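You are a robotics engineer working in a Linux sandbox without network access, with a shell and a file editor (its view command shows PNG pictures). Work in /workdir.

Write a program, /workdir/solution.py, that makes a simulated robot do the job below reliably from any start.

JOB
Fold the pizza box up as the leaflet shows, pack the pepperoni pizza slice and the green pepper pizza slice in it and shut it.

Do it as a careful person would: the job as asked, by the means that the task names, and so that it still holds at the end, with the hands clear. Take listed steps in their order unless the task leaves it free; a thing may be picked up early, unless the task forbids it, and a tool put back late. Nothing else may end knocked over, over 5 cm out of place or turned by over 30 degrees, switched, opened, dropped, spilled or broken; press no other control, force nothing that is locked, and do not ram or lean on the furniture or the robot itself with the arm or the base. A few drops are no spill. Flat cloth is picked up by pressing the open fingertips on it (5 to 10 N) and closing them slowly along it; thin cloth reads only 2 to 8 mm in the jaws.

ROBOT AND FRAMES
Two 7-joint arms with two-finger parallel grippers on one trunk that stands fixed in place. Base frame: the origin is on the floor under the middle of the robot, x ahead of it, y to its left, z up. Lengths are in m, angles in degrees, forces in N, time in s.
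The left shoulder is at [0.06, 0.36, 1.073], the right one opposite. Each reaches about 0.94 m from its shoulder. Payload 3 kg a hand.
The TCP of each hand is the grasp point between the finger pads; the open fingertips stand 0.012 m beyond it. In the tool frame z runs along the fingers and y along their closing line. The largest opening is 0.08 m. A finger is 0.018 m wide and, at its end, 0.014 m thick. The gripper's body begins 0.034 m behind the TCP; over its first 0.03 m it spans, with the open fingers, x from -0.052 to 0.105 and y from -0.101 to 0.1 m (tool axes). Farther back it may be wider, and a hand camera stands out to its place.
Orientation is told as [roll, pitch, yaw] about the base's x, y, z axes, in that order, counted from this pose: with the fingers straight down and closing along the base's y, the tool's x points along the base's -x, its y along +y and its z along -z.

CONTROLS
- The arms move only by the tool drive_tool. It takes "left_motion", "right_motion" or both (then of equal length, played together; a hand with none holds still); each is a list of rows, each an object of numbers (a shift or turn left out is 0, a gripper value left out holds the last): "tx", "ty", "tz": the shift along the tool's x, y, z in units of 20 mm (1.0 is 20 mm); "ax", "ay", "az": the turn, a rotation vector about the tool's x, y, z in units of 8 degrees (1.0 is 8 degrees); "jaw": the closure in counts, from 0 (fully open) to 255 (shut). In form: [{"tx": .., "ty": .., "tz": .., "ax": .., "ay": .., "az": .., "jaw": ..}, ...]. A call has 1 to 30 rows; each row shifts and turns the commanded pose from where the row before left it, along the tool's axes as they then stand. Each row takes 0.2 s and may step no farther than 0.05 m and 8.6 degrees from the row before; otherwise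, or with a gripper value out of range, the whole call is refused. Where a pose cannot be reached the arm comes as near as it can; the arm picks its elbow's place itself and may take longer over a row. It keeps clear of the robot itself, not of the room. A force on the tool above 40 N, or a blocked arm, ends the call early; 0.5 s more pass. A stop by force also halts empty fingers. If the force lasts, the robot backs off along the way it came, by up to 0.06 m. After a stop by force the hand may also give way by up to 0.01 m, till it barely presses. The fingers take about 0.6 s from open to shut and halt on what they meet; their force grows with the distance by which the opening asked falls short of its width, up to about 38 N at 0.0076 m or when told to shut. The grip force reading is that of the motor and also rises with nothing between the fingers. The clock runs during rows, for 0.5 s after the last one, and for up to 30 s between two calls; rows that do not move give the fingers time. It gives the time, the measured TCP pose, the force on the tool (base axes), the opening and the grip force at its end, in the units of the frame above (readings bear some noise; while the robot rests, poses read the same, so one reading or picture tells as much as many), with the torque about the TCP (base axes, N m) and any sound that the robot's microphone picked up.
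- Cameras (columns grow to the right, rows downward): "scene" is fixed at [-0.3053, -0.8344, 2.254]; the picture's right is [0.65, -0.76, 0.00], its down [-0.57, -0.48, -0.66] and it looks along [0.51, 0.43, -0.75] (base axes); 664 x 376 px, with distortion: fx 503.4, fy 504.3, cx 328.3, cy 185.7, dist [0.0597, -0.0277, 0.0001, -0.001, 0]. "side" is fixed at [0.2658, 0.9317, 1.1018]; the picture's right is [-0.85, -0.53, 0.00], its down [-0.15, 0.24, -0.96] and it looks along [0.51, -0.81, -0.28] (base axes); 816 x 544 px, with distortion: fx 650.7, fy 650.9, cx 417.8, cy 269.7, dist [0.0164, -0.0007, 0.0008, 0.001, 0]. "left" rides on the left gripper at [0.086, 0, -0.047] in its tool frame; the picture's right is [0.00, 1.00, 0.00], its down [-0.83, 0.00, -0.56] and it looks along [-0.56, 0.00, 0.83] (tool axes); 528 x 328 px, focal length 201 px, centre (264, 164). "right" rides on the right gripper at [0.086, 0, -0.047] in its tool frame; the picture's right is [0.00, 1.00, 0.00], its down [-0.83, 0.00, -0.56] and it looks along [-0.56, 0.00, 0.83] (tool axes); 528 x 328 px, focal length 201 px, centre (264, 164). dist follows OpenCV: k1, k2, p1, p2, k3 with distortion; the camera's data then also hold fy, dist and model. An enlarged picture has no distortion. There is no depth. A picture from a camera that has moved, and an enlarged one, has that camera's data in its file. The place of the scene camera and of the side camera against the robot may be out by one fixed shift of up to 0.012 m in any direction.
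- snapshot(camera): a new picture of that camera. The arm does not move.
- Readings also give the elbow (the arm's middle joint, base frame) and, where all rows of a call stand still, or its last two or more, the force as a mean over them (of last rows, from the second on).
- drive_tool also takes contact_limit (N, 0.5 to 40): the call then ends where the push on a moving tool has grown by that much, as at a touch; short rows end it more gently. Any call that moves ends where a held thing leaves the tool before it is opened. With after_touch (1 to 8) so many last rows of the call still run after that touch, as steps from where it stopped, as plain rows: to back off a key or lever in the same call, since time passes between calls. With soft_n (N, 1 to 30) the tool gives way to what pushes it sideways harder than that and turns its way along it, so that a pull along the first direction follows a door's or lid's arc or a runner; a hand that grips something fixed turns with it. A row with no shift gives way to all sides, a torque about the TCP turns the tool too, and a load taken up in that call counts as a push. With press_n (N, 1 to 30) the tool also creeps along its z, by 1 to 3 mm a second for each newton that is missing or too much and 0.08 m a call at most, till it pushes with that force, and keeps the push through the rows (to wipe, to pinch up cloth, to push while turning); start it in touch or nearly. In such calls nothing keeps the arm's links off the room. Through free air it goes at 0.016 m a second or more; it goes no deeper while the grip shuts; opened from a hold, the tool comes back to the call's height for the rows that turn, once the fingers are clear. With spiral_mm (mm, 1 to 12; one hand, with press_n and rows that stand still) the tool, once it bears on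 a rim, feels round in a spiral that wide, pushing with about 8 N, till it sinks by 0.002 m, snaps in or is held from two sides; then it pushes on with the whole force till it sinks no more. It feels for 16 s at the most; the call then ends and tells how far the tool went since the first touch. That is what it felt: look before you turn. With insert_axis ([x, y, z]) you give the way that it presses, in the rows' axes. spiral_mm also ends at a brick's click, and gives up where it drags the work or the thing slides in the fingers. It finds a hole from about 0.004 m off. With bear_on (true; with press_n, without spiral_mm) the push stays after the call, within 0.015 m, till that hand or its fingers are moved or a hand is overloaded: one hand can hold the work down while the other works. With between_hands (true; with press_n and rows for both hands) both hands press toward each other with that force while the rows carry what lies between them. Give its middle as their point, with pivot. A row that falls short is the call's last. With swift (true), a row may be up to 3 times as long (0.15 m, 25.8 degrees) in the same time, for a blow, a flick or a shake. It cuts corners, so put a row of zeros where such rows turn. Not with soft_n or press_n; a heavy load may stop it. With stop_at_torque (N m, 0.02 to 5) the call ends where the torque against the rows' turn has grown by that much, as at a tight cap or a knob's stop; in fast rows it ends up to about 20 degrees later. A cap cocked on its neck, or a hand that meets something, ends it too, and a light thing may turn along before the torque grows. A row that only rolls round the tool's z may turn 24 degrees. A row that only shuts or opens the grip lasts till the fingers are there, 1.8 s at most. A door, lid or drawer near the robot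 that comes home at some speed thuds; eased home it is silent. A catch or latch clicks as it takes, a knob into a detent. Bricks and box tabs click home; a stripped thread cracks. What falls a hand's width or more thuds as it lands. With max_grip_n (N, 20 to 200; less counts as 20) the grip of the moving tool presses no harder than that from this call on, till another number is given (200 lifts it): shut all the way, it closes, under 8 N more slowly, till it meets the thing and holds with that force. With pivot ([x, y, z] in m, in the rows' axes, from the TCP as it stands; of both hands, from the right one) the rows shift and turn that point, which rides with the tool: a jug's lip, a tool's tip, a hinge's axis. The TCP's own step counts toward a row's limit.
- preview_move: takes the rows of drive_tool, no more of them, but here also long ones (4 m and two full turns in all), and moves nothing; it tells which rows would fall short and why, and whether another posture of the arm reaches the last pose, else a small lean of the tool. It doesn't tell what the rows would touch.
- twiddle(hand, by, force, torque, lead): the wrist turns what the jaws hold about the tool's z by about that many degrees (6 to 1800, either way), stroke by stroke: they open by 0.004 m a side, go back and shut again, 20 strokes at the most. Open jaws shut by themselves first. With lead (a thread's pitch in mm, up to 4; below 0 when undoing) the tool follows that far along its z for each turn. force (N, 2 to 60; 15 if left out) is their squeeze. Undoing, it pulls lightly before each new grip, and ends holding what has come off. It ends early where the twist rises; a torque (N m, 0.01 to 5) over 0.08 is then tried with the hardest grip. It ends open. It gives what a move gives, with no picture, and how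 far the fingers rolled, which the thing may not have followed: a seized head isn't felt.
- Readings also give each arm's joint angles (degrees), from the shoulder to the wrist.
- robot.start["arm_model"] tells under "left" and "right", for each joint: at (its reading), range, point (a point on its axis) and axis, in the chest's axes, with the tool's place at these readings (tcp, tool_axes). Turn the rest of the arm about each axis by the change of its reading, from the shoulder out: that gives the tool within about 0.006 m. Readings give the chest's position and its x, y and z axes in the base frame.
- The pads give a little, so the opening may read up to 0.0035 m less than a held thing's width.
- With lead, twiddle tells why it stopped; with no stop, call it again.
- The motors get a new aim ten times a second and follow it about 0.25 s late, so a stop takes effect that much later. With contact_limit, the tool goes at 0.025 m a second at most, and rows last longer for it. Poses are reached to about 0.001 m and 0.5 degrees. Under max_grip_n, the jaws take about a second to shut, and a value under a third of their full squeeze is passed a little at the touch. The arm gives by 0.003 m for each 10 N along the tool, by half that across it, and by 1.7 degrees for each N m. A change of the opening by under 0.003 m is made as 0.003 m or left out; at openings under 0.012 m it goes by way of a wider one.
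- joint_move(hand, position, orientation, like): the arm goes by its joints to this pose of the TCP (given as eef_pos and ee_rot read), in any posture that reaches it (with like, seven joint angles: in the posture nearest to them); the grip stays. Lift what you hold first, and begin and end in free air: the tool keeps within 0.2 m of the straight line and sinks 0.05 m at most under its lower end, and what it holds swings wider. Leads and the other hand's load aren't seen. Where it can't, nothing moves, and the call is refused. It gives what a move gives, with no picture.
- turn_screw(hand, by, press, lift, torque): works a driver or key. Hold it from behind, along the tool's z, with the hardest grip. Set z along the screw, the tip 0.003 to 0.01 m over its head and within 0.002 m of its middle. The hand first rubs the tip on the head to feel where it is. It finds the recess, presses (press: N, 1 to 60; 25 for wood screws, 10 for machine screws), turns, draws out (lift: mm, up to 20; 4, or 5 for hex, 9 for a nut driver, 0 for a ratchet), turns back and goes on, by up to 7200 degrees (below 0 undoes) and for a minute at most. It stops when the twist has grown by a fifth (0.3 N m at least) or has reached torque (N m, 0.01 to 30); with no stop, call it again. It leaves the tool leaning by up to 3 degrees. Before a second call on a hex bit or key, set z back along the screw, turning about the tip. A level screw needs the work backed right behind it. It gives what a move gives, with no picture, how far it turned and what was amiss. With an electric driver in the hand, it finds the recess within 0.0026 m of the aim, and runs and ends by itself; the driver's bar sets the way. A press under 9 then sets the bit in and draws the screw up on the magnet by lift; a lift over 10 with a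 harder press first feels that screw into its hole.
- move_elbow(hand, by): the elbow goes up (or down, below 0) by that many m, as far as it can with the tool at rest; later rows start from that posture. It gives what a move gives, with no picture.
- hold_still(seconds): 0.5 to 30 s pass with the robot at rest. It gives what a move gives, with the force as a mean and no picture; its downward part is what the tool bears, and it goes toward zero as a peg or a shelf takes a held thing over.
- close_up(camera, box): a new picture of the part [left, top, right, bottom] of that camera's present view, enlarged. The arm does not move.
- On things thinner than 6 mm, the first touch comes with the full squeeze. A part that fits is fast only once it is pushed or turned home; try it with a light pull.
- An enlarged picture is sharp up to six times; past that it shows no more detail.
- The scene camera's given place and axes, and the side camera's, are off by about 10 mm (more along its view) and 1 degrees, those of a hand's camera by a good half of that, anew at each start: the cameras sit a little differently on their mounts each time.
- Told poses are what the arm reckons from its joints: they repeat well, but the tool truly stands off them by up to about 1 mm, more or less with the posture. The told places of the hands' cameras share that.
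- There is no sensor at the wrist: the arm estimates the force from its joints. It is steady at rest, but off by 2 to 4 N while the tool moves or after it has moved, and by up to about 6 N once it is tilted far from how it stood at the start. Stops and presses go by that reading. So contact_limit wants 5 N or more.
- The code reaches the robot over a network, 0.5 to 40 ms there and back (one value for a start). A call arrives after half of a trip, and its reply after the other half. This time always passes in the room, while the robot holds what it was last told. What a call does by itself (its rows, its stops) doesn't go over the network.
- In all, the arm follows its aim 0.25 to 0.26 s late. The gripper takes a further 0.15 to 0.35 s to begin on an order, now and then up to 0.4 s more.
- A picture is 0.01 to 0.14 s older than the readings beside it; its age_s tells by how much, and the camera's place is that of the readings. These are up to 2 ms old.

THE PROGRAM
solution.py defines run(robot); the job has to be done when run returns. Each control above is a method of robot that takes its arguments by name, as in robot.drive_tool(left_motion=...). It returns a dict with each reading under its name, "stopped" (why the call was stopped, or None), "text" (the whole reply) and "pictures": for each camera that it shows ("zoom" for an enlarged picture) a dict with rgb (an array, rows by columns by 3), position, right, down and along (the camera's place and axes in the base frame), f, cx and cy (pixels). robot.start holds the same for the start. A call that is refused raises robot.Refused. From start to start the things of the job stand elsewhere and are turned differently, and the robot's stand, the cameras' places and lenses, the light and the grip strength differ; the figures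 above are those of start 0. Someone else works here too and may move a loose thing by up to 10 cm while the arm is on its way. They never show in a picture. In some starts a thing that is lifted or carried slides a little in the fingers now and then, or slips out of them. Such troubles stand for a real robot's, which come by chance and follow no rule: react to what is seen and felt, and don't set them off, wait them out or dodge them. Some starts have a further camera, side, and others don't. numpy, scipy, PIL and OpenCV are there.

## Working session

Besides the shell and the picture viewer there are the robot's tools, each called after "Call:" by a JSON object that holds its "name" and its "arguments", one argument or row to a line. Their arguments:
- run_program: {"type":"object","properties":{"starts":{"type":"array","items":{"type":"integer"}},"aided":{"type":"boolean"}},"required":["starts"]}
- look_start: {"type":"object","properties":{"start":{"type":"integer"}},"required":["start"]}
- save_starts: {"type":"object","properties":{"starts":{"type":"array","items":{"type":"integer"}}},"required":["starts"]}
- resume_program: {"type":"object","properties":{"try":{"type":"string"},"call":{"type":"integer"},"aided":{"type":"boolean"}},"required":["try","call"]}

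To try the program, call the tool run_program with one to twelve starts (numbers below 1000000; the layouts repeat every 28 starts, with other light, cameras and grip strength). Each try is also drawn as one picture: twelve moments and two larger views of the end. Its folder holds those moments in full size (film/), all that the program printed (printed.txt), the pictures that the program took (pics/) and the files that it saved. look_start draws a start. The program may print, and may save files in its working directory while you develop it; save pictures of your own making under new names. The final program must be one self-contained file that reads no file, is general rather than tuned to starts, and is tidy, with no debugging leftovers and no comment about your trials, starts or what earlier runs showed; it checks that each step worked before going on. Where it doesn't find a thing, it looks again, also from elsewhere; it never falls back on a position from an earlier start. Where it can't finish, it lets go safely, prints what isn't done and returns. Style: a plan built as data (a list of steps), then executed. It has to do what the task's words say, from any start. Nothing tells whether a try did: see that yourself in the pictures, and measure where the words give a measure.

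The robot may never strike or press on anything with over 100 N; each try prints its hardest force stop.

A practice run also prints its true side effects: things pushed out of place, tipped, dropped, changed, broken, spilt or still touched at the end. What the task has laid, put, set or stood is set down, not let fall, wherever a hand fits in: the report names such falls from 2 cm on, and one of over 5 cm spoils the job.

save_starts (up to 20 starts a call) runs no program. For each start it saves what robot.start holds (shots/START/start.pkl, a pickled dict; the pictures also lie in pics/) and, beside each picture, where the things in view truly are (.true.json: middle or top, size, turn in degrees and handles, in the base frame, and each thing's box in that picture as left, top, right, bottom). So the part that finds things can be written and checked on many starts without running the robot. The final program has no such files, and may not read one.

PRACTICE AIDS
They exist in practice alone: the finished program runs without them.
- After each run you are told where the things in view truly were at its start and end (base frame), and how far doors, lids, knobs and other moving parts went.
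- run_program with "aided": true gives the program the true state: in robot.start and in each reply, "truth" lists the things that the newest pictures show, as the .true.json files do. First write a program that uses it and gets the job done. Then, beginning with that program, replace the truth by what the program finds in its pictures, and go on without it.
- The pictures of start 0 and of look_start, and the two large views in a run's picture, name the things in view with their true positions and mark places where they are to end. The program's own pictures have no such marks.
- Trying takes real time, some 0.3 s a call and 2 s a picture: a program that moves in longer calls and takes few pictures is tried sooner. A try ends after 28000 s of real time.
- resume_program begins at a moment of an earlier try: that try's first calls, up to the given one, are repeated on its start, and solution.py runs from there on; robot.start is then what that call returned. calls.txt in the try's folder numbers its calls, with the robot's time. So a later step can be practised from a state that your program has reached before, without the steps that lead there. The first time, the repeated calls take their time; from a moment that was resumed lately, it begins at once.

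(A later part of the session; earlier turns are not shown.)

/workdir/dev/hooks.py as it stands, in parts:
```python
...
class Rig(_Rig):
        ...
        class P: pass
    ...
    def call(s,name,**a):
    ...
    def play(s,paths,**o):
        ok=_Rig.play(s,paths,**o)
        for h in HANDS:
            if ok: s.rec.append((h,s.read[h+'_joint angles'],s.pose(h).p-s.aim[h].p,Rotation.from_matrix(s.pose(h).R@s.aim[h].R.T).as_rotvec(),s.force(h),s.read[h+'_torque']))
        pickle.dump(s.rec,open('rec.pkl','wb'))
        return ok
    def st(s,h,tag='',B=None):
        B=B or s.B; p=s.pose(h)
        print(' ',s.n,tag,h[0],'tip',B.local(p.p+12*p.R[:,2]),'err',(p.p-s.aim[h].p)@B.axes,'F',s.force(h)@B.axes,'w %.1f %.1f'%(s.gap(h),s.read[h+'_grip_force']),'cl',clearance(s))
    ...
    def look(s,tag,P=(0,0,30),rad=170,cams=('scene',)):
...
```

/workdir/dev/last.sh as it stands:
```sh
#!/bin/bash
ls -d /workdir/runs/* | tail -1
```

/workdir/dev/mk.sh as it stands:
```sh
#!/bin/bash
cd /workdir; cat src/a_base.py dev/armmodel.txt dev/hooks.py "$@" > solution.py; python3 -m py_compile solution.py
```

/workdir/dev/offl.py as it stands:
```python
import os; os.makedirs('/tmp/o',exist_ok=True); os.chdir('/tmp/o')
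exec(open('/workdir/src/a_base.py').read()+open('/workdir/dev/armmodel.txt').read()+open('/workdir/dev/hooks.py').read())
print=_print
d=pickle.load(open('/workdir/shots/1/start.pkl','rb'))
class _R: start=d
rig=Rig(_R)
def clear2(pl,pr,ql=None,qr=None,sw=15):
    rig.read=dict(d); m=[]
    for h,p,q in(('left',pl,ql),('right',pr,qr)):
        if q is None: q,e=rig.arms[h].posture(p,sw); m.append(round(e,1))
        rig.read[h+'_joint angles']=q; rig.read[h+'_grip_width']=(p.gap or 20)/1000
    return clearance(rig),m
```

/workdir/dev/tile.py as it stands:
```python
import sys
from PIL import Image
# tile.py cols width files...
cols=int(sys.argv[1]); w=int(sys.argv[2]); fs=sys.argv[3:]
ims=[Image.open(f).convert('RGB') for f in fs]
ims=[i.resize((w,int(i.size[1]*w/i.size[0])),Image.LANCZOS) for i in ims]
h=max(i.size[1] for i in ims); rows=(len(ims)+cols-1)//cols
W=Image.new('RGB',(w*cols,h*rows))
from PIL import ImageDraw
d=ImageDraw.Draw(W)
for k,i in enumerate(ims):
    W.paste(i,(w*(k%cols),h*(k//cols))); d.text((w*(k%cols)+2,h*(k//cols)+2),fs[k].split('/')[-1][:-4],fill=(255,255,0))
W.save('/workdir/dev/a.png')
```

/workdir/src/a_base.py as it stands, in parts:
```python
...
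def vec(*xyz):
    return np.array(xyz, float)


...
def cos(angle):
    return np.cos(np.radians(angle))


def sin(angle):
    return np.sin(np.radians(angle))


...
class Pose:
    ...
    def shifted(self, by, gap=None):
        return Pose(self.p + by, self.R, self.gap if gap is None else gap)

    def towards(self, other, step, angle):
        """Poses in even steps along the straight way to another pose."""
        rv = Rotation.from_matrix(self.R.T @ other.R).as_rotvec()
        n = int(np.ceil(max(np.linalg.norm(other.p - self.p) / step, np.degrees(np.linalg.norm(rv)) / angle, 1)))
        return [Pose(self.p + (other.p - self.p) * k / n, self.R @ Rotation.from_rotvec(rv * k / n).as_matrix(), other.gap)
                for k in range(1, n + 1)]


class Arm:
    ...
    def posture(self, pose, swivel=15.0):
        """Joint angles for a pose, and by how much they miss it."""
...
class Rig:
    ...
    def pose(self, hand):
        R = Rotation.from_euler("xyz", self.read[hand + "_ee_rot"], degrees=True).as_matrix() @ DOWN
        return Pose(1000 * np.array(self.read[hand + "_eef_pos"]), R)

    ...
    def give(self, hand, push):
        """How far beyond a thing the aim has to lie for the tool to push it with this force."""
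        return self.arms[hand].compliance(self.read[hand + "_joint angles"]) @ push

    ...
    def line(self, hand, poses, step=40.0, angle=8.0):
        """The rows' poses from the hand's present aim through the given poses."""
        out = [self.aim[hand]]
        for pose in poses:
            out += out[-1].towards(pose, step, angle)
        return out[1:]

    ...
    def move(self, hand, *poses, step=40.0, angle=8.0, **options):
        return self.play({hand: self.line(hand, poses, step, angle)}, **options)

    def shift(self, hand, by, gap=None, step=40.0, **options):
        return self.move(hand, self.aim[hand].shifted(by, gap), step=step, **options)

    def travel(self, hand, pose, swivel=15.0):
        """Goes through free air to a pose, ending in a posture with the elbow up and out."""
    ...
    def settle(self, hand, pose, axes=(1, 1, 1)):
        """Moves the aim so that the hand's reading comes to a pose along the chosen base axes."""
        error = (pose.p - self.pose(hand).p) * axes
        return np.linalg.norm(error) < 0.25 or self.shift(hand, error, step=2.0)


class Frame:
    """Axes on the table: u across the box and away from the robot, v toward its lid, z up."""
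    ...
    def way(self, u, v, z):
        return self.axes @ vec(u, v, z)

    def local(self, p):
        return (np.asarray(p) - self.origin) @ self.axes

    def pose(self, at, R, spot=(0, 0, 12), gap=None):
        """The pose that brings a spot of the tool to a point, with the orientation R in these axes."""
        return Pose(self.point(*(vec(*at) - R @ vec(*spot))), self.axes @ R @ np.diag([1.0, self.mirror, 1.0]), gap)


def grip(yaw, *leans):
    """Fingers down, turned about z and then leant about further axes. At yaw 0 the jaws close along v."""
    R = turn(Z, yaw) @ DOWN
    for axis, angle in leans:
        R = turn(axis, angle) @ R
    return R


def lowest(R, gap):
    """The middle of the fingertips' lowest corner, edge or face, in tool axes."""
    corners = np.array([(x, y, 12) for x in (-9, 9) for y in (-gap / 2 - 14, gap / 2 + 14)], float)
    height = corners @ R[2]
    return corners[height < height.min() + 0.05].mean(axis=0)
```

```bash
cd /workdir; cat > dev/t3.py <<'E'
exec(open('/workdir/dev/offl.py').read())
import itertools
# single-pass lift and fold: search holder place/orientation
def lifter(B,s,th,v):
    R=grip(-90,(V,s*1)); sp=(0,-s*24,12)
    r=48 if th<50 else 40
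    return B.pose((s*(91.5+r*cos(th)),v,r*sin(th)),R,sp,20)
for c,yaw in (((642,87),0),((600,220),0)):
  B=Frame((*c,740),yaw)
  for s in(-1,1):
    Q={th:rig.arms['left'].posture(lifter(B,s,th,20)) for th in(0,90,135,160)}
    print(c,s,[round(q[1],1) for q in Q.values()])
    res=[]
    for y,a,b in itertools.product((0,180,-90),(28,38,45),(-20,0,20)):
        if y!=-90 and a>30: continue
        if y==-90 and b: continue
        Rh=grip(y,(U,a),(V,b))
        hp=B.pose((-s*40,-20,3),Rh,lowest(Rh,20),20)
        q,m=rig.arms['right'].posture(hp)
        o=[clear2(lifter(B,s,th,20),hp,Q[th][0],q)[0] for th in Q]
        print('  ',y,a,b,round(m,1),o)
E
python3 dev/t3.py
```

```text
(642, 87) -1 [np.float64(0.0), np.float64(0.0), np.float64(0.0), np.float64(0.0)]
   0 28 -20 0.0 [(-34, 9), (-50, -19), (-49, -24), (-48, -24)]
   0 28 0 0.0 [(19, 1), (-14, 12), (-31, -6), (-36, -15)]
   0 28 20 0.0 [(77, 17), (39, 2), (20, 1), (14, 1)]
   180 28 -20 0.0 [(-25, 26), (-31, -19), (-24, -24), (-22, -24)]
   180 28 0 0.0 [(19, 49), (-14, 12), (-32, -6), (-36, -15)]
   180 28 20 0.0 [(77, 66), (38, 21), (19, 5), (14, -2)]
   -90 28 0 0.0 [(26, 7), (-4, 15), (-20, 7), (-26, -2)]
   -90 38 0 0.0 [(57, 17), (22, 29), (4, 7), (-1, -1)]
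   -90 45 0 0.0 [(85, 23), (50, 37), (31, 9), (25, -1)]
(642, 87) 1 [np.float64(0.0), np.float64(0.0), np.float64(0.0), np.float64(0.0)]
   0 28 -20 0.0 [(1, 48), (14, 21), (-3, 5), (-15, -2)]
   0 28 0 0.0 [(15, 33), (10, 12), (-1, -6), (-10, -15)]
   0 28 20 0.0 [(-13, 28), (-21, -19), (-37, -24), (-38, -24)]
   180 28 -20 0.0 [(53, 17), (49, 2), (29, 1), (21, 1)]
   180 28 0 0.0 [(15, 1), (10, 12), (2, -6), (-8, -15)]
   180 28 20 0.0 [(-13, 9), (-20, -19), (-35, -24), (-37, -24)]
   -90 28 0 0.0 [(28, 7), (24, 15), (5, 7), (-4, -2)]
   -90 38 0 0.0 [(9, 17), (2, 29), (-13, 7), (-18, -1)]
   -90 45 0 0.0 [(16, 23), (3, 37), (-10, 9), (-12, -1)]
(600, 220) -1 [np.float64(0.0), np.float64(0.0), np.float64(0.0), np.float64(0.0)]
   0 28 -20 0.0 [(29, 9), (31, -19), (33, -24), (31, -24)]
   0 28 0 0.0 [(25, 1), (4, 12), (-8, -6), (-13, -15)]
   0 28 20 3.0 [(85, 15), (50, 3), (31, 2), (26, 2)]
   180 28 -20 0.0 [(28, 30), (31, -19), (33, -24), (31, -24)]
   180 28 0 0.0 [(25, 49), (4, 12), (-9, -6), (-13, -15)]
   180 28 20 3.0 [(85, 63), (50, 19), (31, 6), (26, -1)]
   -90 28 0 0.0 [(33, 7), (14, 15), (3, 7), (-2, -2)]
   -90 38 0 0.0 [(51, 17), (27, 29), (13, 7), (8, -1)]
   -90 45 0 0.0 [(74, 23), (46, 37), (30, 9), (24, -1)]
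(600, 220) 1 [np.float64(0.0), np.float64(0.0), np.float64(0.0), np.float64(0.0)]
   0 28 -20 0.0 [(58, 66), (44, 21), (23, 5), (14, -2)]
   0 28 0 0.0 [(13, 41), (3, 12), (-8, -6), (-12, -15)]
   0 28 20 0.0 [(-17, 27), (-6, -19), (-22, -24), (-25, -24)]
   180 28 -20 0.0 [(57, 17), (44, 2), (23, 1), (14, 1)]
   180 28 0 0.0 [(13, 1), (3, 12), (-8, -6), (-12, -15)]
   180 28 20 0.0 [(-17, 9), (-6, -19), (-22, -24), (-25, -24)]
   -90 28 0 0.0 [(26, 7), (17, 15), (7, 7), (3, -2)]
   -90 38 0 0.0 [(40, 17), (29, 29), (11, 7), (2, -1)]
   -90 45 0 0.0 [(27, 23), (17, 37), (-2, 9), (-7, -1)]
```

```bash
cd /workdir; cat > dev/t3.py <<'E'
exec(open('/workdir/dev/offl.py').read())
import itertools
def lifter(B,s,th,v,lean=20):
    R=grip(-90,(V,s*1),(U,-lean)); sp=(9,-s*24,12)
    r=48 if th<50 else 40
    if th>50: v+=30
    return B.pose((s*(91.5+r*cos(th)),v,r*sin(th)),R,sp,20)
for c,yaw in (((642,87),0),((600,220),0),((640,250),0)):
  B=Frame((*c,740),yaw)
  for s in(-1,1):
    Q={th:rig.arms['left'].posture(lifter(B,s,th,10)) for th in(0,90,135,160)}
    print(c,s,[float(round(q[1],1)) for q in Q.values()])
    res=[]
    for y,a,b in ((0,25,0),(180,25,0),(-90,30,0),(-90,40,0),(90,20,0)):
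        Rh=grip(y,(U,a),(V,b))
        hp=B.pose((-s*30,-30,3),Rh,lowest(Rh,20),20)
        q,m=rig.arms['right'].posture(hp)
        o=[clear2(lifter(B,s,th,10),hp,Q[th][0],q)[0] for th in Q]
        print('  ',y,a,b,round(m,1),o)
E
python3 dev/t3.py
```

```text
(642, 87) -1 [0.0, 0.0, 0.0, 0.0]
   0 25 0 0.0 [(40, 17), (38, 13), (26, -15), (15, -17)]
   180 25 0 0.0 [(40, 42), (38, 13), (25, -15), (15, -17)]
   -90 30 0 0.0 [(60, 20), (59, 27), (45, -2), (35, -7)]
   -90 40 0 0.0 [(95, 30), (94, 28), (78, 11), (69, 16)]
   90 20 0 0.0 [(35, 10), (39, 35), (28, 18), (17, 17)]
(642, 87) 1 [0.0, 0.0, 0.0, 0.0]
   0 25 0 0.0 [(48, 39), (58, 13), (46, -15), (40, -17)]
   180 25 0 0.0 [(48, 17), (58, 13), (46, -15), (40, -17)]
   -90 30 0 0.0 [(58, 20), (70, 27), (47, -2), (38, -7)]
   -90 40 0 0.0 [(51, 30), (54, 28), (37, 11), (31, 16)]
   90 20 0 0.0 [(44, 10), (54, 35), (42, 18), (36, 17)]
(600, 220) -1 [0.0, 0.0, 0.0, 0.0]
   0 25 0 0.0 [(-11, 17), (18, 13), (0, -15), (-9, -17)]
   180 25 0 0.0 [(-11, 42), (17, 13), (0, -15), (-9, -17)]
   -90 30 0 0.0 [(1, 20), (31, 27), (14, -2), (6, -7)]
   -90 40 0 0.0 [(24, 30), (47, 28), (29, 11), (21, 16)]
   90 20 0 0.0 [(-8, 10), (23, 35), (6, 18), (-3, 17)]
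(600, 220) 1 [0.0, 0.0, 0.0, 0.0]
   0 25 0 0.0 [(45, 38), (51, 13), (36, -15), (28, -17)]
   180 25 0 0.0 [(45, 17), (51, 13), (36, -15), (28, -17)]
   -90 30 0 0.0 [(70, 20), (83, 27), (69, -2), (61, -7)]
   -90 40 0 0.0 [(73, 30), (79, 28), (57, 11), (49, 16)]
   90 20 0 0.0 [(41, 10), (47, 35), (32, 18), (24, 17)]
(640, 250) -1 [0.0, 0.0, 0.0, 0.0]
   0 25 0 3.0 [(3, 19), (31, 10), (17, -18), (7, -20)]
   180 25 0 3.0 [(3, 41), (31, 10), (16, -18), (7, -20)]
   -90 30 0 0.0 [(17, 20), (45, 27), (31, -2), (21, -7)]
   -90 40 0 0.0 [(34, 30), (60, 28), (46, 11), (36, 16)]
   90 20 0 3.4 [(3, 11), (31, 34), (17, 19), (7, 19)]
(640, 250) 1 [0.0, 0.0, 0.0, 0.0]
   0 25 0 0.0 [(38, 32), (51, 13), (35, -15), (27, -17)]
   180 25 0 0.0 [(38, 17), (51, 13), (35, -15), (27, -17)]
   -90 30 0 0.0 [(68, 20), (82, 27), (68, -2), (61, -7)]
   -90 40 0 0.0 [(84, 30), (100, 28), (80, 11), (71, 16)]
   90 20 0 0.0 [(35, 10), (47, 35), (31, 18), (23, 17)]
```

```bash
cd /workdir; cat > dev/ops.py <<'E'
def touch(r,h,pose,hover=10):
    r.move(h,pose.shifted(Z*hover)); r.move(h,pose.shifted(Z*2.5),step=4)
    r.move(h,pose.shifted(r.give(h,-6*Z)-Z),step=1.2)
    return pose.shifted(Z*(r.pose(h).p[2]-pose.p[2]))
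def hold(r,h,B,at,R,gap,N,high=90):
    sp=lowest(R,gap)
    r.travel(h,B.pose((*at[:2],high),R,sp,gap))
    p=touch(r,h,B.pose(at,R,sp))
    r.move(h,p.shifted(r.give(h,-N*Z)),step=2); return p
def letgo(r,h,hp,up=80):
    r.move(h,hp.shifted(Z*2),step=4); r.shift(h,Z*up)
def lift_side(r,B,s,hp,K='left',F='right',N=11,v=10,top=60,lean=15):
    R=grip(-90,(V,s*1),(U,-lean)); sp=(9,-s*24,12); gap=20
    r.travel(K,B.pose((s*146,v,60),R,sp,gap))
    p=touch(r,K,B.pose((s*144,v,0),R,sp)); z=B.local(p.p+p.R@sp)[2]
    r.move(K,B.pose((s*141,v,z+0.1),R,sp),step=2)
    r.settle(K,B.pose((s*141,v,z+0.1),R,sp)); r.st(K,'near')
    off=r.aim[K].p-r.pose(K).p
    def at(th,n,t=0):
        d=B.way(s*cos(th),0,sin(th)); nn=B.way(-s*sin(th),0,cos(th))
        return B.pose((s*(91.5+48*cos(th)),v,z+0.1+48*sin(th)-max(0,th-35)*0.25),R,sp).shifted(off+r.give(K,-n*d+t*nn))
    r.play({K:r.line(K,[at(0,N,-1)],1),F:r.aim[F].towards(hp.shifted(r.give(F,-22*Z+B.way(s*N*0.4,0,0))),0.4,8)}); r.st(K,'push')
    r.play({K:[at(2,N,2),at(6,N,4),at(12,N,5),at(20,N,5),at(28,N*.9,5),at(36,N*.7,5)]+[at(a,4,5) for a in range(44,top+1,8)]}); r.st(K,'lift')
    r.look('up',cams=())
    r.play({K:[at(a,0,0) for a in range(top-8,top//2-5,-8)]})
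    r.shift(K,B.way(s*15,0,0)); r.shift(K,B.way(0,0,50))
def side_pose(B,s,th,v,R,sp,rad=38):
    if th<90: P=(91.5+48*cos(th)+1.5*sin(th),max(1,1.5+48*sin(th)-11))
    else:
        rr=37+(rad-37)*min(1,(th-90)/30); P=(91.5+rr*cos(th)+1.5*sin(th),1.5+rr*sin(th)-1.5*cos(th))
    return B.pose((s*P[0],v,P[1]),R,sp)
def fold_side(r,B,s,a0,top,K='left',v=65,lean=0,wait=0,first=True,extra=0):
    R=grip(-90,(U,-lean)); sp=(0,-s*24,12)
    at=lambda th,t: side_pose(B,s,th,v,R,sp).shifted(r.give(K,t*B.way(-s*sin(th),0,cos(th))))
    if first:
        p=at(a0,0).shifted(B.way(s*6,0,0))
        r.travel(K,p.shifted(Z*50,20)); r.move(K,p,step=15)
    r.play({K:r.line(K,[at(a,6+(extra*max(0,a-127)/33)) for a in np.linspace(a0+5,top,int((top-a0)/7))],8)}); r.st(K,'fold')
    if wait: r.call('hold_still',seconds=wait)
    r.look('over')
    r.play({K:r.line(K,[at(a,0) for a in np.linspace(top-5,top/2-12,10)],8)})
    r.look('rest')
E
cat > dev/e12.py <<'E'
def run(robot):
    r=Rig(robot); B=r.look('s'); K,F='left','right'
    r.travel(K,B.pose((0,250,150),grip(-90)))
    hp=hold(r,F,B,(0,-20,3),grip(-90,(U,38)),20,22); r.st(F)
    for s in(-1,1):
        lift_side(r,B,s,hp); B=r.look('rel')
        r.shift(K,B.way(-s*30,120,40))
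    letgo(r,F,hp)
    hp=hold(r,F,B,(0,-70,3),grip(180,(U,22)),20,25); r.st(F)
    s=-1
    fold_side(r,B,s,25,125)
    fold_side(r,B,s,55,125,first=False)
    fold_side(r,B,s,55,125,first=False,wait=30)
    fold_side(r,B,s,55,125,first=False)
    fold_side(r,B,s,55,125,first=False,wait=30)
E
sed -i 's/B=r.look(.up.,cams=())/B=r.look("up")/; s/r.look(.up.,cams=())/r.look("up")/' dev/ops.py
dev/mk.sh dev/ops.py dev/e12.py
```

```text
(no output)
```

Call:
{"name": "run_program", "arguments": {
  "starts": [1],
  "aided": true
}}

```text
start 1: the program ran to its end; ended at 161 s after 72 calls; force stops 0; side effects: pizza box is still touched; picture: runs/029_start1/film.png
truly, at the start (base frame, m): pizza box middle [0.642, 0.087, 0.741], turned -3.0 degrees; pepperoni pizza slice middle [0.618, -0.292, 0.761], turned -115.0 degrees; pizza box inside top [0.642, 0.088, 0.743], turned -3.0 degrees; green pepper pizza slice middle [0.759, -0.367, 0.761], turned -120.0 degrees; pizza box left back ear middle [0.532, 0.212, 0.741], turned to 0.0 degrees (shut 90.0, open 0.0); pizza box back wall middle [0.648, 0.207, 0.741], turned to -0.0 degrees (shut 90.0, open 0.0); pizza box left side middle [0.526, 0.092, 0.741], turned to 0.0 degrees (shut 90.0, open 0.0); pizza box left lid wing middle [0.548, 0.331, 0.741], turned to 0.0 degrees (shut 90.0, open 0.0); pizza box lid middle [0.653, 0.323, 0.741], turned to 0.0 degrees (shut 90.0, open 0.0); pizza box right back ear middle [0.763, 0.201, 0.741], turned to 0.0 degrees (shut 90.0, open 0.0); pizza box right side middle [0.757, 0.081, 0.741], turned to 0.0 degrees (shut 90.0, open 0.0); pizza box left front ear middle [0.521, -0.03, 0.741], turned to -0.0 degrees (shut 90.0, open 0.0); serving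 board middle [0.688, -0.329, 0.746], turned -118.0 degrees; pizza box front wall middle [0.636, -0.034, 0.741], turned to -0.0 degrees (shut 90.0, open 0.0); pizza box wall top middle [0.635, -0.061, 0.741], turned to -0.0 degrees (shut 90.0, open 0.0); pizza box right lid wing middle [0.759, 0.321, 0.741], turned to 0.0 degrees (shut 90.0, open 0.0)
truly, at the end (base frame, m): pizza box middle [0.644, 0.086, 0.741], turned -4.0 degrees; pepperoni pizza slice middle [0.618, -0.292, 0.761], turned -115.0 degrees; pizza box inside top [0.644, 0.087, 0.743], turned -4.0 degrees; green pepper pizza slice middle [0.759, -0.367, 0.761], turned -120.0 degrees; pizza box front wall middle [0.636, -0.035, 0.741], turned to 0.0 degrees (shut 90.0, open 0.0); pizza box left back ear middle [0.553, 0.212, 0.765], turned to 0.0 degrees (shut 90.0, open 0.0); pizza box left side middle [0.546, 0.092, 0.765], turned to 73.9 degrees (shut 90.0, open 0.0); pizza box wall top middle [0.634, -0.062, 0.742], turned to -0.0 degrees (shut 90.0, open 0.0); pizza box left front ear middle [0.538, -0.03, 0.765], turned to 0.0 degrees (shut 90.0, open 0.0); pizza box inner wall middle [0.633, -0.089, 0.742], turned to -0.0 degrees (shut 90.0, open 0.0); pizza box right side middle [0.757, 0.079, 0.751], turned to 24.2 degrees (shut 90.0, open 0.0); pizza box right front ear middle [0.749, -0.044, 0.751], turned to 0.0 degrees (shut 90.0, open 0.0); pizza box back wall middle [0.651, 0.206, 0.741], turned to 0.0 degrees (shut 90.0, open 0.0); pizza box left lid wing middle [0.553, 0.331, 0.742], turned to 0.0 degrees (shut 90.0, open 0.0); pizza box right back ear middle [0.764, 0.199, 0.751], turned to 0.0 degrees (shut 90.0, open 0.0); pizza box lid middle [0.658, 0.322, 0.742], turned to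 -0.0 degrees (shut 90.0, open 0.0)
truly, parts that move: pizza box left back ear turns from 90 (shut) to 0 (open) degrees: 0 at the start, 0 to 0 on the way, 0 at the end; pizza box back wall turns from 90 (shut) to 0 (open) degrees: -0 at the start, -0 to 0.1 on the way, 0 at the end; pizza box left side turns from 90 (shut) to 0 (open) degrees: 0 at the start, 0 to 124.7 on the way, 73.9 at the end; pizza box left lid wing turns from 90 (shut) to 0 (open) degrees: 0 at the start, 0 to 0 on the way, 0 at the end; pizza box lid turns from 90 (shut) to 0 (open) degrees: 0 at the start, -0.1 to 0 on the way, -0 at the end; pizza box right back ear turns from 90 (shut) to 0 (open) degrees: 0 at the start, 0 to 0.1 on the way, 0 at the end; pizza box right side turns from 90 (shut) to 0 (open) degrees: 0 at the start, 0 to 53.9 on the way, 24.2 at the end; pizza box left front ear turns from 90 (shut) to 0 (open) degrees: -0 at the start, -0 to -0 on the way, 0 at the end
```

```bash
cd /workdir; cat $(dev/last.sh)/log.txt
```

```text
LOOK 2 s [642.   86.6] -2.9 t 0 0.741 
  9  r tip [ -0.5 -13.3   7.6] err [ 3.   1.  12.9] F [-0.3  2.7 24.5] w 20.3 0.2 cl (191, 183)
  16 near l tip [-165.6    0.8    2.6] err [-1.3 -0.8  0.2] F [-1.1 -2.8  2.5] w 20.3 0.4 cl (57, 12)
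  17 push l tip [-162.     2.4    2.8] err [-5.1 -0.3 -0.6] F [-12.1   1.    3.8] w 17.2 0.1 cl (55, 14)
  18 lift l tip [-135.5    2.5   37.5] err [-0.4  0.1 -0.6] F [-0.3 -0.4 -0.2] w 20.3 0.1 cl (42, 15)
LOOK 19 up [642.   86.6] -2.9 t 0 0.741 Lside=21
LOOK 23 rel [642.   86.4] -2.9 t 0 0.741 Lside=21
  31 near l tip [165.2   1.1   2.2] err [-0.7 -0.3  0.5] F [-0.4 -0.   0. ] w 20.3 0.1 cl (23, 15)
  32 push l tip [161.6   1.3   1.9] err [1.9 1.1 3.6] F [6.6 0.8 3.8] w 18.3 0.0 cl (24, 16)
  33 lift l tip [140.7   1.4  39.8] err [3.1 0.7 5.1] F [10.4 -0.7  4.3] w 17.5 0.1 cl (26, 22)
LOOK 34 up [641.6  86.4] -2.7 t 0 0.741 Lside=21 Rside=54
LOOK 38 rel [641.6  86.4] -2.7 t 0 0.741 Lside=21 Rside=24
  47  r tip [  0.  -48.8   8.4] err [ 4.1  1.2 13.2] F [ 3.4  4.6 22.4] w 17.9 0.2 cl (171, 105)
  51 fold l tip [-92.7  64.3  34.3] err [ 0.3 -1.   1.7] F [-2.2 -0.5  5.9] w 19.5 0.0 cl (60, 13)
LOOK 52 over [643.4  85.6] -3.3 t 0 0.741 Lside=124 Rside=24
LOOK 54 rest [643.4  85.6] -3.3 t 0 0.741 Lside=62 Rside=24
  55 fold l tip [-95.8  64.1  33.8] err [-0.1 -1.   1.2] F [-2.5 -1.1  3.3] w 19.5 0.1 cl (60, 12)
LOOK 56 over [643.4  85.6] -3.3 t 0 0.741 Lside=124 Rside=24
LOOK 58 rest [643.4  85.6] -3.3 t 0 0.741 Lside=65 Rside=24
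  59 fold l tip [-95.6  63.8  33.4] err [ 0.1 -1.3  0.8] F [-2.9  0.6  4.7] w 19.5 0.1 cl (60, 12)
LOOK 61 over [643.4  85.6] -3.3 t 0 0.741 Lside=125 Rside=24
LOOK 63 rest [643.4  85.6] -3.3 t 0 0.741 Lside=74 Rside=24
  64 fold l tip [-95.3  63.   33.6] err [ 0.3 -2.1  1. ] F [-3.9 -1.1  2.9] w 19.5 0.1 cl (60, 12)
LOOK 65 over [643.4  85.6] -3.3 t 0 0.741 Lside=124 Rside=24
LOOK 67 rest [643.4  85.6] -3.3 t 0 0.741 Lside=74 Rside=24
  68 fold l tip [-95.   62.9  33.3] err [ 0.7 -2.1  0.7] F [-3.2 -0.7  2.3] w 19.5 0.0 cl (58, 10)
LOOK 70 over [643.8  85.6] -3.5 t 0 0.741 Lside=124 Rside=24
LOOK 72 rest [643.8  85.6] -3.5 t 0 0.741 Lside=74 Rside=24
```

```bash
cd /workdir; python3 - <<'E'
s=open('dev/ops.py').read()
s=s.replace("[at(2,N,2),at(6,N,4),at(12,N,5),at(20,N,5),at(28,N*.9,5),at(36,N*.7,5)]+[at(a,4,5) for a in range(44,top+1,8)]","[at(2,N,2),at(6,N,4),at(12,N,5),at(20,N,5),at(28,N,5),at(36,N*.9,5)]+[at(a,8,5) for a in range(44,top+1,8)]").replace("max(0,th-35)*0.25","max(0,th-35)*0.1")
s+='''
def tips(gap=0,up=20):
    return np.array([(x,y,z) for x in(-9,9) for y in(-gap/2-14,gap/2+14) for z in(0,-up)],float)
def ear_pose(B,s,e,beta,R,alpha=84,rad=33,z=28):
    up=vec(s*cos(alpha),0,sin(alpha)); inw=vec(-s*sin(alpha),0,cos(alpha))
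    along=e*V*cos(beta)+inw*sin(beta); n=-e*V*sin(beta)+inw*cos(beta)
    P=vec(s*91.5,e*93.2,1.5)+up*(z+8)+rad*along-(1.5+((tips()@R.T)@n).max()+8*n[2])*n
    P[2]=z
    return B.pose(P,R),B.way(*n)
def fold_ear(r,B,h,s,e,R,top=135,wait=0,b0=-25,alpha=84):
    at=lambda b,t=0:(lambda p,n:p.shifted(r.give(h,t*n)))(*ear_pose(B,s,e,b,R,alpha))
    p=at(b0); r.travel(h,p.shifted(Z*45,0)); r.move(h,p,step=15)
    r.play({h:r.line(h,[at(b,1.5) for b in np.linspace(b0+8,top,18)],8)}); r.st(h,'ear')
    if wait: r.call('hold_still',seconds=wait)
    r.look('earover')
    r.play({h:r.line(h,[at(b) for b in np.linspace(top-8,top/2-15,7)],10)})
    r.shift(h,Z*45); r.look('earrest')
'''
open('dev/ops.py','w').write(s)
E
cat > dev/e12.py <<'E'
def run(robot):
    r=Rig(robot); B=r.look('s'); K,F='left','right'
    r.travel(K,B.pose((0,250,150),grip(-90)))
    hp=hold(r,F,B,(0,-20,3),grip(-90,(U,38)),20,22); r.st(F)
    for s in(-1,1):
        lift_side(r,B,s,hp); B=r.look('rel')
        r.shift(K,B.way(-s*30,120,40))
    letgo(r,F,hp)
    hp=hold(r,F,B,(0,-70,3),grip(180,(U,22)),20,25); r.st(F)
    for s in(1,-1):
        B=r.look('pre')
        fold_side(r,B,s,22,141,wait=20,extra=12); r.shift(K,B.way(s*8,0,0)); r.shift(K,B.way(0,20,60)); B=r.look('free')
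    for s in(-1,1):
        fold_ear(r,r.B,K,s,1,grip(-90,(U,-15)),top=140,wait=10,b0=-40)
    r.shift(K,B.way(-50,100,40))
    r.look('end',cams=('scene','side'))
E
dev/mk.sh dev/ops.py dev/e12.py
```

```text
(no output)
```

Call:
{"name": "run_program", "arguments": {
  "starts": [1],
  "aided": true
}}

```text
start 1: the program ran to its end; ended at 184 s after 93 calls; force stops 1, the hardest at 40 N; side effects: pizza box is still touched; picture: runs/030_start1/film.png
truly, at the start (base frame, m): pizza box middle [0.642, 0.087, 0.741], turned -3.0 degrees; pepperoni pizza slice middle [0.618, -0.292, 0.761], turned -115.0 degrees; pizza box inside top [0.642, 0.088, 0.743], turned -3.0 degrees; green pepper pizza slice middle [0.759, -0.367, 0.761], turned -120.0 degrees; pizza box left back ear middle [0.532, 0.212, 0.741], turned to 0.0 degrees (shut 90.0, open 0.0); pizza box back wall middle [0.648, 0.207, 0.741], turned to -0.0 degrees (shut 90.0, open 0.0); pizza box left side middle [0.526, 0.092, 0.741], turned to 0.0 degrees (shut 90.0, open 0.0); pizza box left lid wing middle [0.548, 0.331, 0.741], turned to 0.0 degrees (shut 90.0, open 0.0); pizza box lid middle [0.653, 0.323, 0.741], turned to 0.0 degrees (shut 90.0, open 0.0); pizza box right back ear middle [0.763, 0.201, 0.741], turned to 0.0 degrees (shut 90.0, open 0.0); pizza box right side middle [0.757, 0.081, 0.741], turned to 0.0 degrees (shut 90.0, open 0.0); pizza box left front ear middle [0.521, -0.03, 0.741], turned to -0.0 degrees (shut 90.0, open 0.0); serving board middle [0.688, -0.329, 0.746], turned -118.0 degrees; pizza box front wall middle [0.636, -0.034, 0.741], turned to -0.0 degrees (shut 90.0, open 0.0); pizza box wall top middle [0.635, -0.061, 0.741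], turned to -0.0 degrees (shut 90.0, open 0.0); pizza box right lid wing middle [0.759, 0.321, 0.741], turned to 0.0 degrees (shut 90.0, open 0.0)
truly, at the end (base frame, m): pizza box middle [0.66, 0.067, 0.741], turned -4.0 degrees; pepperoni pizza slice middle [0.618, -0.292, 0.761], turned -115.0 degrees; pizza box inside top [0.66, 0.069, 0.743], turned -4.0 degrees; green pepper pizza slice middle [0.759, -0.367, 0.761], turned -120.0 degrees; pizza box front wall middle [0.652, -0.053, 0.742], turned to 0.6 degrees (shut 90.0, open 0.0); pizza box left side middle [0.566, 0.073, 0.766], turned to 83.8 degrees (shut 90.0, open 0.0); pizza box wall top middle [0.65, -0.081, 0.742], turned to -0.0 degrees (shut 90.0, open 0.0); pizza box left front ear middle [0.558, -0.049, 0.765], turned to -0.9 degrees (shut 90.0, open 0.0); pizza box right side middle [0.757, 0.061, 0.765], turned to 77.4 degrees (shut 90.0, open 0.0); pizza box lid middle [0.675, 0.303, 0.741], turned to -0.0 degrees (shut 90.0, open 0.0); pizza box inner wall middle [0.649, -0.107, 0.742], turned to -0.0 degrees (shut 90.0, open 0.0); pizza box right front ear middle [0.749, -0.061, 0.765], turned to -0.8 degrees (shut 90.0, open 0.0); pizza box right lid wing middle [0.781, 0.299, 0.742], turned to 0.1 degrees (shut 90.0, open 0.0); pizza box right back ear middle [0.736, 0.157, 0.771], turned to 88.3 degrees (shut 90.0, open 0.0); pizza box back wall middle [0.668, 0.188, 0.741], turned to 0.0 degrees (shut 90.0, open 0.0); pizza box left back ear middle [0.591, 0.185, 0.767], turned to 41.8 degrees (shut 90.0, open 0.0)
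truly, parts that move: pizza box left back ear turns from 90 (shut) to 0 (open) degrees: 0 at the start, -12.3 to 41.8 on the way, 41.8 at the end; pizza box back wall turns from 90 (shut) to 0 (open) degrees: -0 at the start, -0 to 0.1 on the way, 0 at the end; pizza box left side turns from 90 (shut) to 0 (open) degrees: 0 at the start, 0 to 140.4 on the way, 83.8 at the end; pizza box left lid wing turns from 90 (shut) to 0 (open) degrees: 0 at the start, 0 to 0.1 on the way, 0.1 at the end; pizza box lid turns from 90 (shut) to 0 (open) degrees: 0 at the start, -0.1 to 0 on the way, -0 at the end; pizza box right back ear turns from 90 (shut) to 0 (open) degrees: 0 at the start, -14.1 to 149.6 on the way, 88.3 at the end; pizza box right side turns from 90 (shut) to 0 (open) degrees: 0 at the start, 0 to 141.3 on the way, 77.4 at the end; pizza box left front ear turns from 90 (shut) to 0 (open) degrees: -0 at the start, -12.3 to -0 on the way, -0.9 at the end
```

```bash
cd /workdir; cat $(dev/last.sh)/log.txt
```

```text
LOOK 2 s [642.   86.6] -2.9 t 0 0.741 
  9  r tip [ -0.4 -13.    7.8] err [ 3.   1.3 12.8] F [ 0.2  2.2 25.6] w 19.9 0.1 cl (191, 182)
  16 near l tip [-165.1    1.4    2.5] err [-0.8 -0.1  0.3] F [-0.6 -0.3  1.7] w 20.3 0.7 cl (58, 14)
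  17 push l tip [-162.     1.4    2.8] err [-4.7 -0.5 -0.4] F [-11.8   1.1   3.9] w 17.2 0.1 cl (54, 13)
  18 lift l tip [-138.3    1.5   42.3] err [-3.2 -0.4  1.9] F [-10.5   1.5   6. ] w 17.9 0.0 cl (42, 17)
LOOK 19 up [642.   86.4] -2.9 t 0 0.741 Lside=59
LOOK 23 rel [641.8  86.4] -2.9 t 0 0.741 Lside=27
  31 near l tip [165.7   1.6   1.9] err [-0.5  0.1  0.4] F [-0.1  0.5  2.3] w 19.9 0.1 cl (24, 14)
  32 push l tip [162.2   1.1   2. ] err [2.6 1.2 3.7] F [7.9 1.9 4.7] w 18.7 0.0 cl (24, 13)
  33 lift l tip [139.6   0.8  40.9] err [3.7 0.6 5.4] F [9.8 0.3 4.5] w 17.9 0.1 cl (25, 19)
LOOK 34 up [641.6  86.4] -2.7 t 0 0.741 Lside=27 Rside=56
LOOK 38 rel [641.6  86.4] -2.7 t 0 0.741 Lside=27 Rside=26
  47  r tip [ -0.6 -48.8   8.4] err [ 3.5  1.2 13.1] F [ 2.8  3.7 21.3] w 17.5 0.1 cl (170, 102)
LOOK 48 pre [641.8  85.6] -2.9 t 0 0.741 Lside=27 Rside=26
  52 fold l tip [85.9 64.1 27.1] err [ 3.4 -0.6  8.2] F [ 4.1 -1.  11.5] w 19.1 0.0 cl (50, 7)
LOOK 54 over [641.2  85.8] -2.4 t 0 0.741 Lside=27 Rbear=-14 Rfear=-14 Rside=141
LOOK 56 rest [641.2  85.8] -2.4 t 0 0.741 Lside=27 Rside=84
LOOK 59 free [641.2  85.8] -2.4 t 0 0.741 Lside=27 Rside=84
LOOK 60 pre [641.2  85.8] -2.4 t 0 0.741 Lside=27 Rside=84
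  64 fold l tip [-85.8  64.8  27.4] err [-1.1 -0.9  3.7] F [-6.9  1.5  9.7] w 18.7 0.1 cl (58, 9)
LOOK 66 over [642.   85.4] -2.9 t 0 0.741 Lbear=-12 Lfear=-12 Lside=140 Rside=84
LOOK 68 rest [642.   85.4] -2.9 t 0 0.741 Lside=84 Rside=84
LOOK 71 free [642.   85.4] -2.9 t 0 0.741 Lside=84 Rside=84
STOP 75 stopped in row 16 (left hand): the force on the tool passed its limit at 40 N (the readings are from after the stop); the commanded pose is now the measured one
  75 ear l tip [-65.8 120.5  30.7] err [0. 0. 0.] F [-0.5  1.1  0.2] w 4.3 0.1 cl (100, 64)
LOOK 77 earover [663.6  68.6] -7.4 t 0 0.741 Lbear=20 Lside=87 Rside=84
LOOK 80 earrest [661.2  66.4] -4.6 t 0 0.741 Lbear=42 Lside=84 Rside=84
  84 ear l tip [62.  77.5 28.3] err [ 0.4 -0.7  0.2] F [-1.   0.9  0.5] w 0.0 0.0 cl (79, 25)
LOOK 86 earover [660.   67.2] -3.7 t 0 0.741 Lbear=42 Lside=84 Rbear=149 Rside=81
LOOK 89 earrest [660.   67.2] -3.7 t 0 0.741 Lbear=42 Lside=84 Rbear=88 Rside=77
LOOK 93 end [660.   67.2] -3.7 t 0 0.741 Lbear=42 Lside=84 Rbear=88 Rside=77
```

```bash
cd /workdir; python3 - <<'E'
s=open('dev/ops.py').read()
s=s[:s.index('def tips')]
s+='''
TIP=np.array([(x,y,0) for x in(-9,9) for y in(-14,14)],float)
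def ear_pose(B,s,e,beta,R,alpha=84,rad=36,z=13):
    up=vec(s*cos(alpha),0,sin(alpha)); inw=vec(-s*sin(alpha),0,cos(alpha))
    along=e*V*cos(beta)+inw*sin(beta); n=-e*V*sin(beta)+inw*cos(beta)
    P=vec(s*91.5,e*93.2,1.5)+up*(z-1.5)+rad*along-(1.5+((TIP@R.T)@n).max())*n
    P[2]=z+rad*along[2]
    return B.pose(P,R),B.way(*n)
def fold_ear(r,B,h,s,e,top=145,wait=8,b0=-20,alpha=84):
    R=grip(0 if s<0 else 180,(U,-e*17),(V,s*7))
    at=lambda b,t=0:(lambda p,n:p.shifted(r.give(h,t*n)))(*ear_pose(B,s,e,b,R,alpha))
    p=at(b0); r.travel(h,p.shifted(Z*55,0)); r.move(h,p,step=15)
    r.play({h:r.line(h,[at(b,1.2) for b in np.linspace(b0+8,top,18)],10)}); r.st(h,'ear')
    if wait: r.call('hold_still',seconds=wait)
    r.look('earover')
    r.play({h:r.line(h,[at(b) for b in np.linspace(top-8,top/2-5,7)],12)})
    r.shift(h,Z*55); r.look('earrest')
'''
open('dev/ops.py','w').write(s)
E
cat > dev/e13.py <<'E'
def run(robot):
    r=Rig(robot); B=r.look('s'); K,F='left','right'
    r.shift(K,B.way(0,100,40))
    r.aim[F]=r.pose(F)
    letgo(r,F,r.pose(F),60); B=r.look('s')
    hp=hold(r,F,B,(0,-125,3),grip(180,(U,20)),20,20,60); r.st(F)
    for s in(-1,1):
        fold_ear(r,r.B,K,s,1)
    letgo(r,F,hp,80); r.shift(F,B.way(0,-60,0))
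    hp=hold(r,K,r.B,(0,135,3),grip(0,(U,-20)),20,20,70); r.st(K)
    for s in(-1,1):
        fold_ear(r,r.B,F,s,-1)
    r.shift(F,B.way(-50,-100,40))
    r.look('end',cams=('scene','side'))
E
dev/mk.sh dev/ops.py dev/e13.py; sed -n 68,74p runs/030_start1/calls.txt | cut -c1-150
```

```text
68 134.1 s close_up
69 134.9 s drive_tool
70 135.9 s drive_tool
71 135.9 s close_up
72 137.8 s joint_move
73 139.0 s drive_tool
74 140.1 s drive_tool
```

Call:
{"name": "resume_program", "arguments": {
  "try": "runs/030_start1",
  "call": 71,
  "aided": true
}}

```text
start 1: the program ran to its end; ended at 252 s after 61 calls; force stops 0; side effects: pizza box back is still touched; picture: runs/031_start1/film.png
truly, at the start (base frame, m): pizza box middle [0.642, 0.087, 0.741], turned -3.0 degrees; pepperoni pizza slice middle [0.618, -0.292, 0.761], turned -115.0 degrees; pizza box inside top [0.642, 0.088, 0.743], turned -3.0 degrees; green pepper pizza slice middle [0.759, -0.367, 0.761], turned -120.0 degrees; pizza box left back ear middle [0.532, 0.212, 0.741], turned to 0.0 degrees (shut 90.0, open 0.0); pizza box back wall middle [0.648, 0.207, 0.741], turned to -0.0 degrees (shut 90.0, open 0.0); pizza box left side middle [0.526, 0.092, 0.741], turned to 0.0 degrees (shut 90.0, open 0.0); pizza box left lid wing middle [0.548, 0.331, 0.741], turned to 0.0 degrees (shut 90.0, open 0.0); pizza box lid middle [0.653, 0.323, 0.741], turned to 0.0 degrees (shut 90.0, open 0.0); pizza box right back ear middle [0.763, 0.201, 0.741], turned to 0.0 degrees (shut 90.0, open 0.0); pizza box right side middle [0.757, 0.081, 0.741], turned to 0.0 degrees (shut 90.0, open 0.0); pizza box left front ear middle [0.521, -0.03, 0.741], turned to -0.0 degrees (shut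 90.0, open 0.0); serving board middle [0.688, -0.329, 0.746], turned -118.0 degrees; pizza box front wall middle [0.636, -0.034, 0.741], turned to -0.0 degrees (shut 90.0, open 0.0); pizza box wall top middle [0.635, -0.061, 0.741], turned to -0.0 degrees (shut 90.0, open 0.0); pizza box right lid wing middle [0.759, 0.321, 0.741], turned to 0.0 degrees (shut 90.0, open 0.0)
truly, at the end (base frame, m): pizza box middle [0.639, 0.084, 0.741], turned -3.0 degrees; pepperoni pizza slice middle [0.618, -0.292, 0.761], turned -115.0 degrees; pizza box inside top [0.639, 0.085, 0.743], turned -3.0 degrees; green pepper pizza slice middle [0.759, -0.367, 0.761], turned -120.0 degrees; pizza box back wall middle [0.645, 0.204, 0.741], turned to -0.0 degrees (shut 90.0, open 0.0); pizza box right back ear middle [0.713, 0.175, 0.769], turned to 85.8 degrees (shut 90.0, open 0.0); pizza box left back ear middle [0.575, 0.183, 0.77], turned to 85.0 degrees (shut 90.0, open 0.0); pizza box lid middle [0.651, 0.32, 0.742], turned to 0.3 degrees (shut 90.0, open 0.0); pizza box inner wall middle [0.63, -0.091, 0.742], turned to -0.0 degrees (shut 90.0, open 0.0); pizza box wall top middle [0.632, -0.064, 0.742], turned to 0.3 degrees (shut 90.0, open 0.0); pizza box right side middle [0.735, 0.079, 0.765], turned to 80.7 degrees (shut 90.0, open 0.0); pizza box left side middle [0.544, 0.089, 0.765], turned to 80.1 degrees (shut 90.0, open 0.0); pizza box front wall middle [0.633, -0.037, 0.741], turned to -0.0 degrees (shut 90.0, open 0.0); pizza box right lid wing middle [0.757, 0.318, 0.742], turned to 0.0 degrees (shut 90.0, open 0.0); pizza box left lid wing middle [0.546, 0.328, 0.742], turned to 0.0 degrees (shut 90.0, open 0.0); pizza box right front ear middle [0.701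, -0.015, 0.77], turned to 85.3 degrees (shut 90.0, open 0.0)
truly, parts that move: pizza box left back ear turns from 90 (shut) to 0 (open) degrees: 0 at the start, -12.3 to 143.8 on the way, 85 at the end; pizza box back wall turns from 90 (shut) to 0 (open) degrees: -0 at the start, -0.2 to 0.1 on the way, -0 at the end; pizza box left side turns from 90 (shut) to 0 (open) degrees: 0 at the start, 0 to 140.4 on the way, 80.1 at the end; pizza box left lid wing turns from 90 (shut) to 0 (open) degrees: 0 at the start, 0 to 0 on the way, 0 at the end; pizza box lid turns from 90 (shut) to 0 (open) degrees: 0 at the start, -0.1 to 0.3 on the way, 0.3 at the end; pizza box right back ear turns from 90 (shut) to 0 (open) degrees: 0 at the start, -14.1 to 145.4 on the way, 85.8 at the end; pizza box right side turns from 90 (shut) to 0 (open) degrees: 0 at the start, 0 to 141.3 on the way, 80.7 at the end; pizza box left front ear turns from 90 (shut) to 0 (open) degrees: -0 at the start, -12.3 to 144.3 on the way, 85.1 at the end
```

```bash
cd /workdir; cat $(dev/last.sh)/log.txt
```

```text
LOOK 2 s [642.   85.4] -2.9 t 0 0.741 Lside=84 Rside=84
LOOK 6 s [639.6  84.2] -3.2 t 0 0.741 Lside=84 Rside=84
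  12  r tip [  -0.3 -103.3    8.2] err [ 3.1  0.7 10. ] F [ 2.4  1.1 17.8] w 18.3 0.2 cl (217, 203)
  16 ear l tip [-58.9  72.8  14.4] err [ 0.2  0.  -0.6] F [1.1 0.3 0.5] w 0.0 16.1 cl (76, 25)
LOOK 18 earover [639.6  84.2] -3.2 t 0 0.742 Lbear=144 Lside=81 Rside=84
LOOK 21 earrest [639.6  84.2] -3.2 t 0 0.742 Lbear=85 Lside=80 Rside=84
  25 ear l tip [58.5 72.5 14.7] err [-0.5 -0.3 -0.6] F [-0.2  0.7  0.9] w 0.0 16.3 cl (130, 25)
LOOK 27 earover [639.4  84.2] -3.2 t 0 0.742 Lbear=85 Lside=80 Rbear=145 Rside=82
LOOK 30 earrest [639.4  84.2] -3.2 t 0 0.742 Lbear=85 Lside=80 Rbear=86 Rside=81
  39  l tip [ -0.1 112.8   8.6] err [3.4 0.3 9. ] F [ 1.3  2.  18.9] w 18.7 0.1 cl (198, 136)
  43 ear r tip [-59.  -73.2  15. ] err [ 0.2 -0.4 -0. ] F [0.2 0.4 0.1] w 0.0 16.4 cl (136, 31)
LOOK 45 earover [639.4  83.6] -2.7 t 0 0.741 Lbear=85 Lfear=144 Lside=82 Rbear=86 Rside=81
LOOK 48 earrest [639.4  83.6] -2.7 t 0 0.741 Lbear=85 Lfear=85 Lside=80 Rbear=86 Rside=81
  52 ear r tip [ 58.6 -73.6  15. ] err [-0.4 -0.6 -0.3] F [-1.  -0.5 -2.1] w 0.0 16.5 cl (110, 32)
LOOK 54 earover [639.2  83.6] -2.9 t 0 0.741 Lbear=85 Lfear=85 Lside=80 Rbear=86 Rfear=145 Rside=81
LOOK 57 earrest [639.2  83.6] -2.9 t 0 0.741 Lbear=85 Lfear=85 Lside=80 Rbear=86 Rfear=85 Rside=81
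LOOK 61 end [639.2  83.6] -2.9 t 0 0.741 Lbear=85 Lfear=85? Lside=80 Rbear=86 Rfear=85 Rside=81
```

```bash
cd /workdir; d=$(dev/last.sh); ls $d; python3 dev/tile.py 2 700 $(ls $d/v*end*.png); tail -3 $d/calls.txt
```

```text
calls.txt
film
film.png
log.txt
pics
printed.txt
rec.pkl
solution.py
v01_s.png
v02_s.png
v03_earover.png
v04_earrest.png
v05_earover.png
v06_earrest.png
v07_earover.png
v08_earrest.png
v09_earover.png
v10_earrest.png
v11_end.png
v12_end.png
130 251.4 s close_up
131 251.5 s snapshot
132 251.6 s close_up
```

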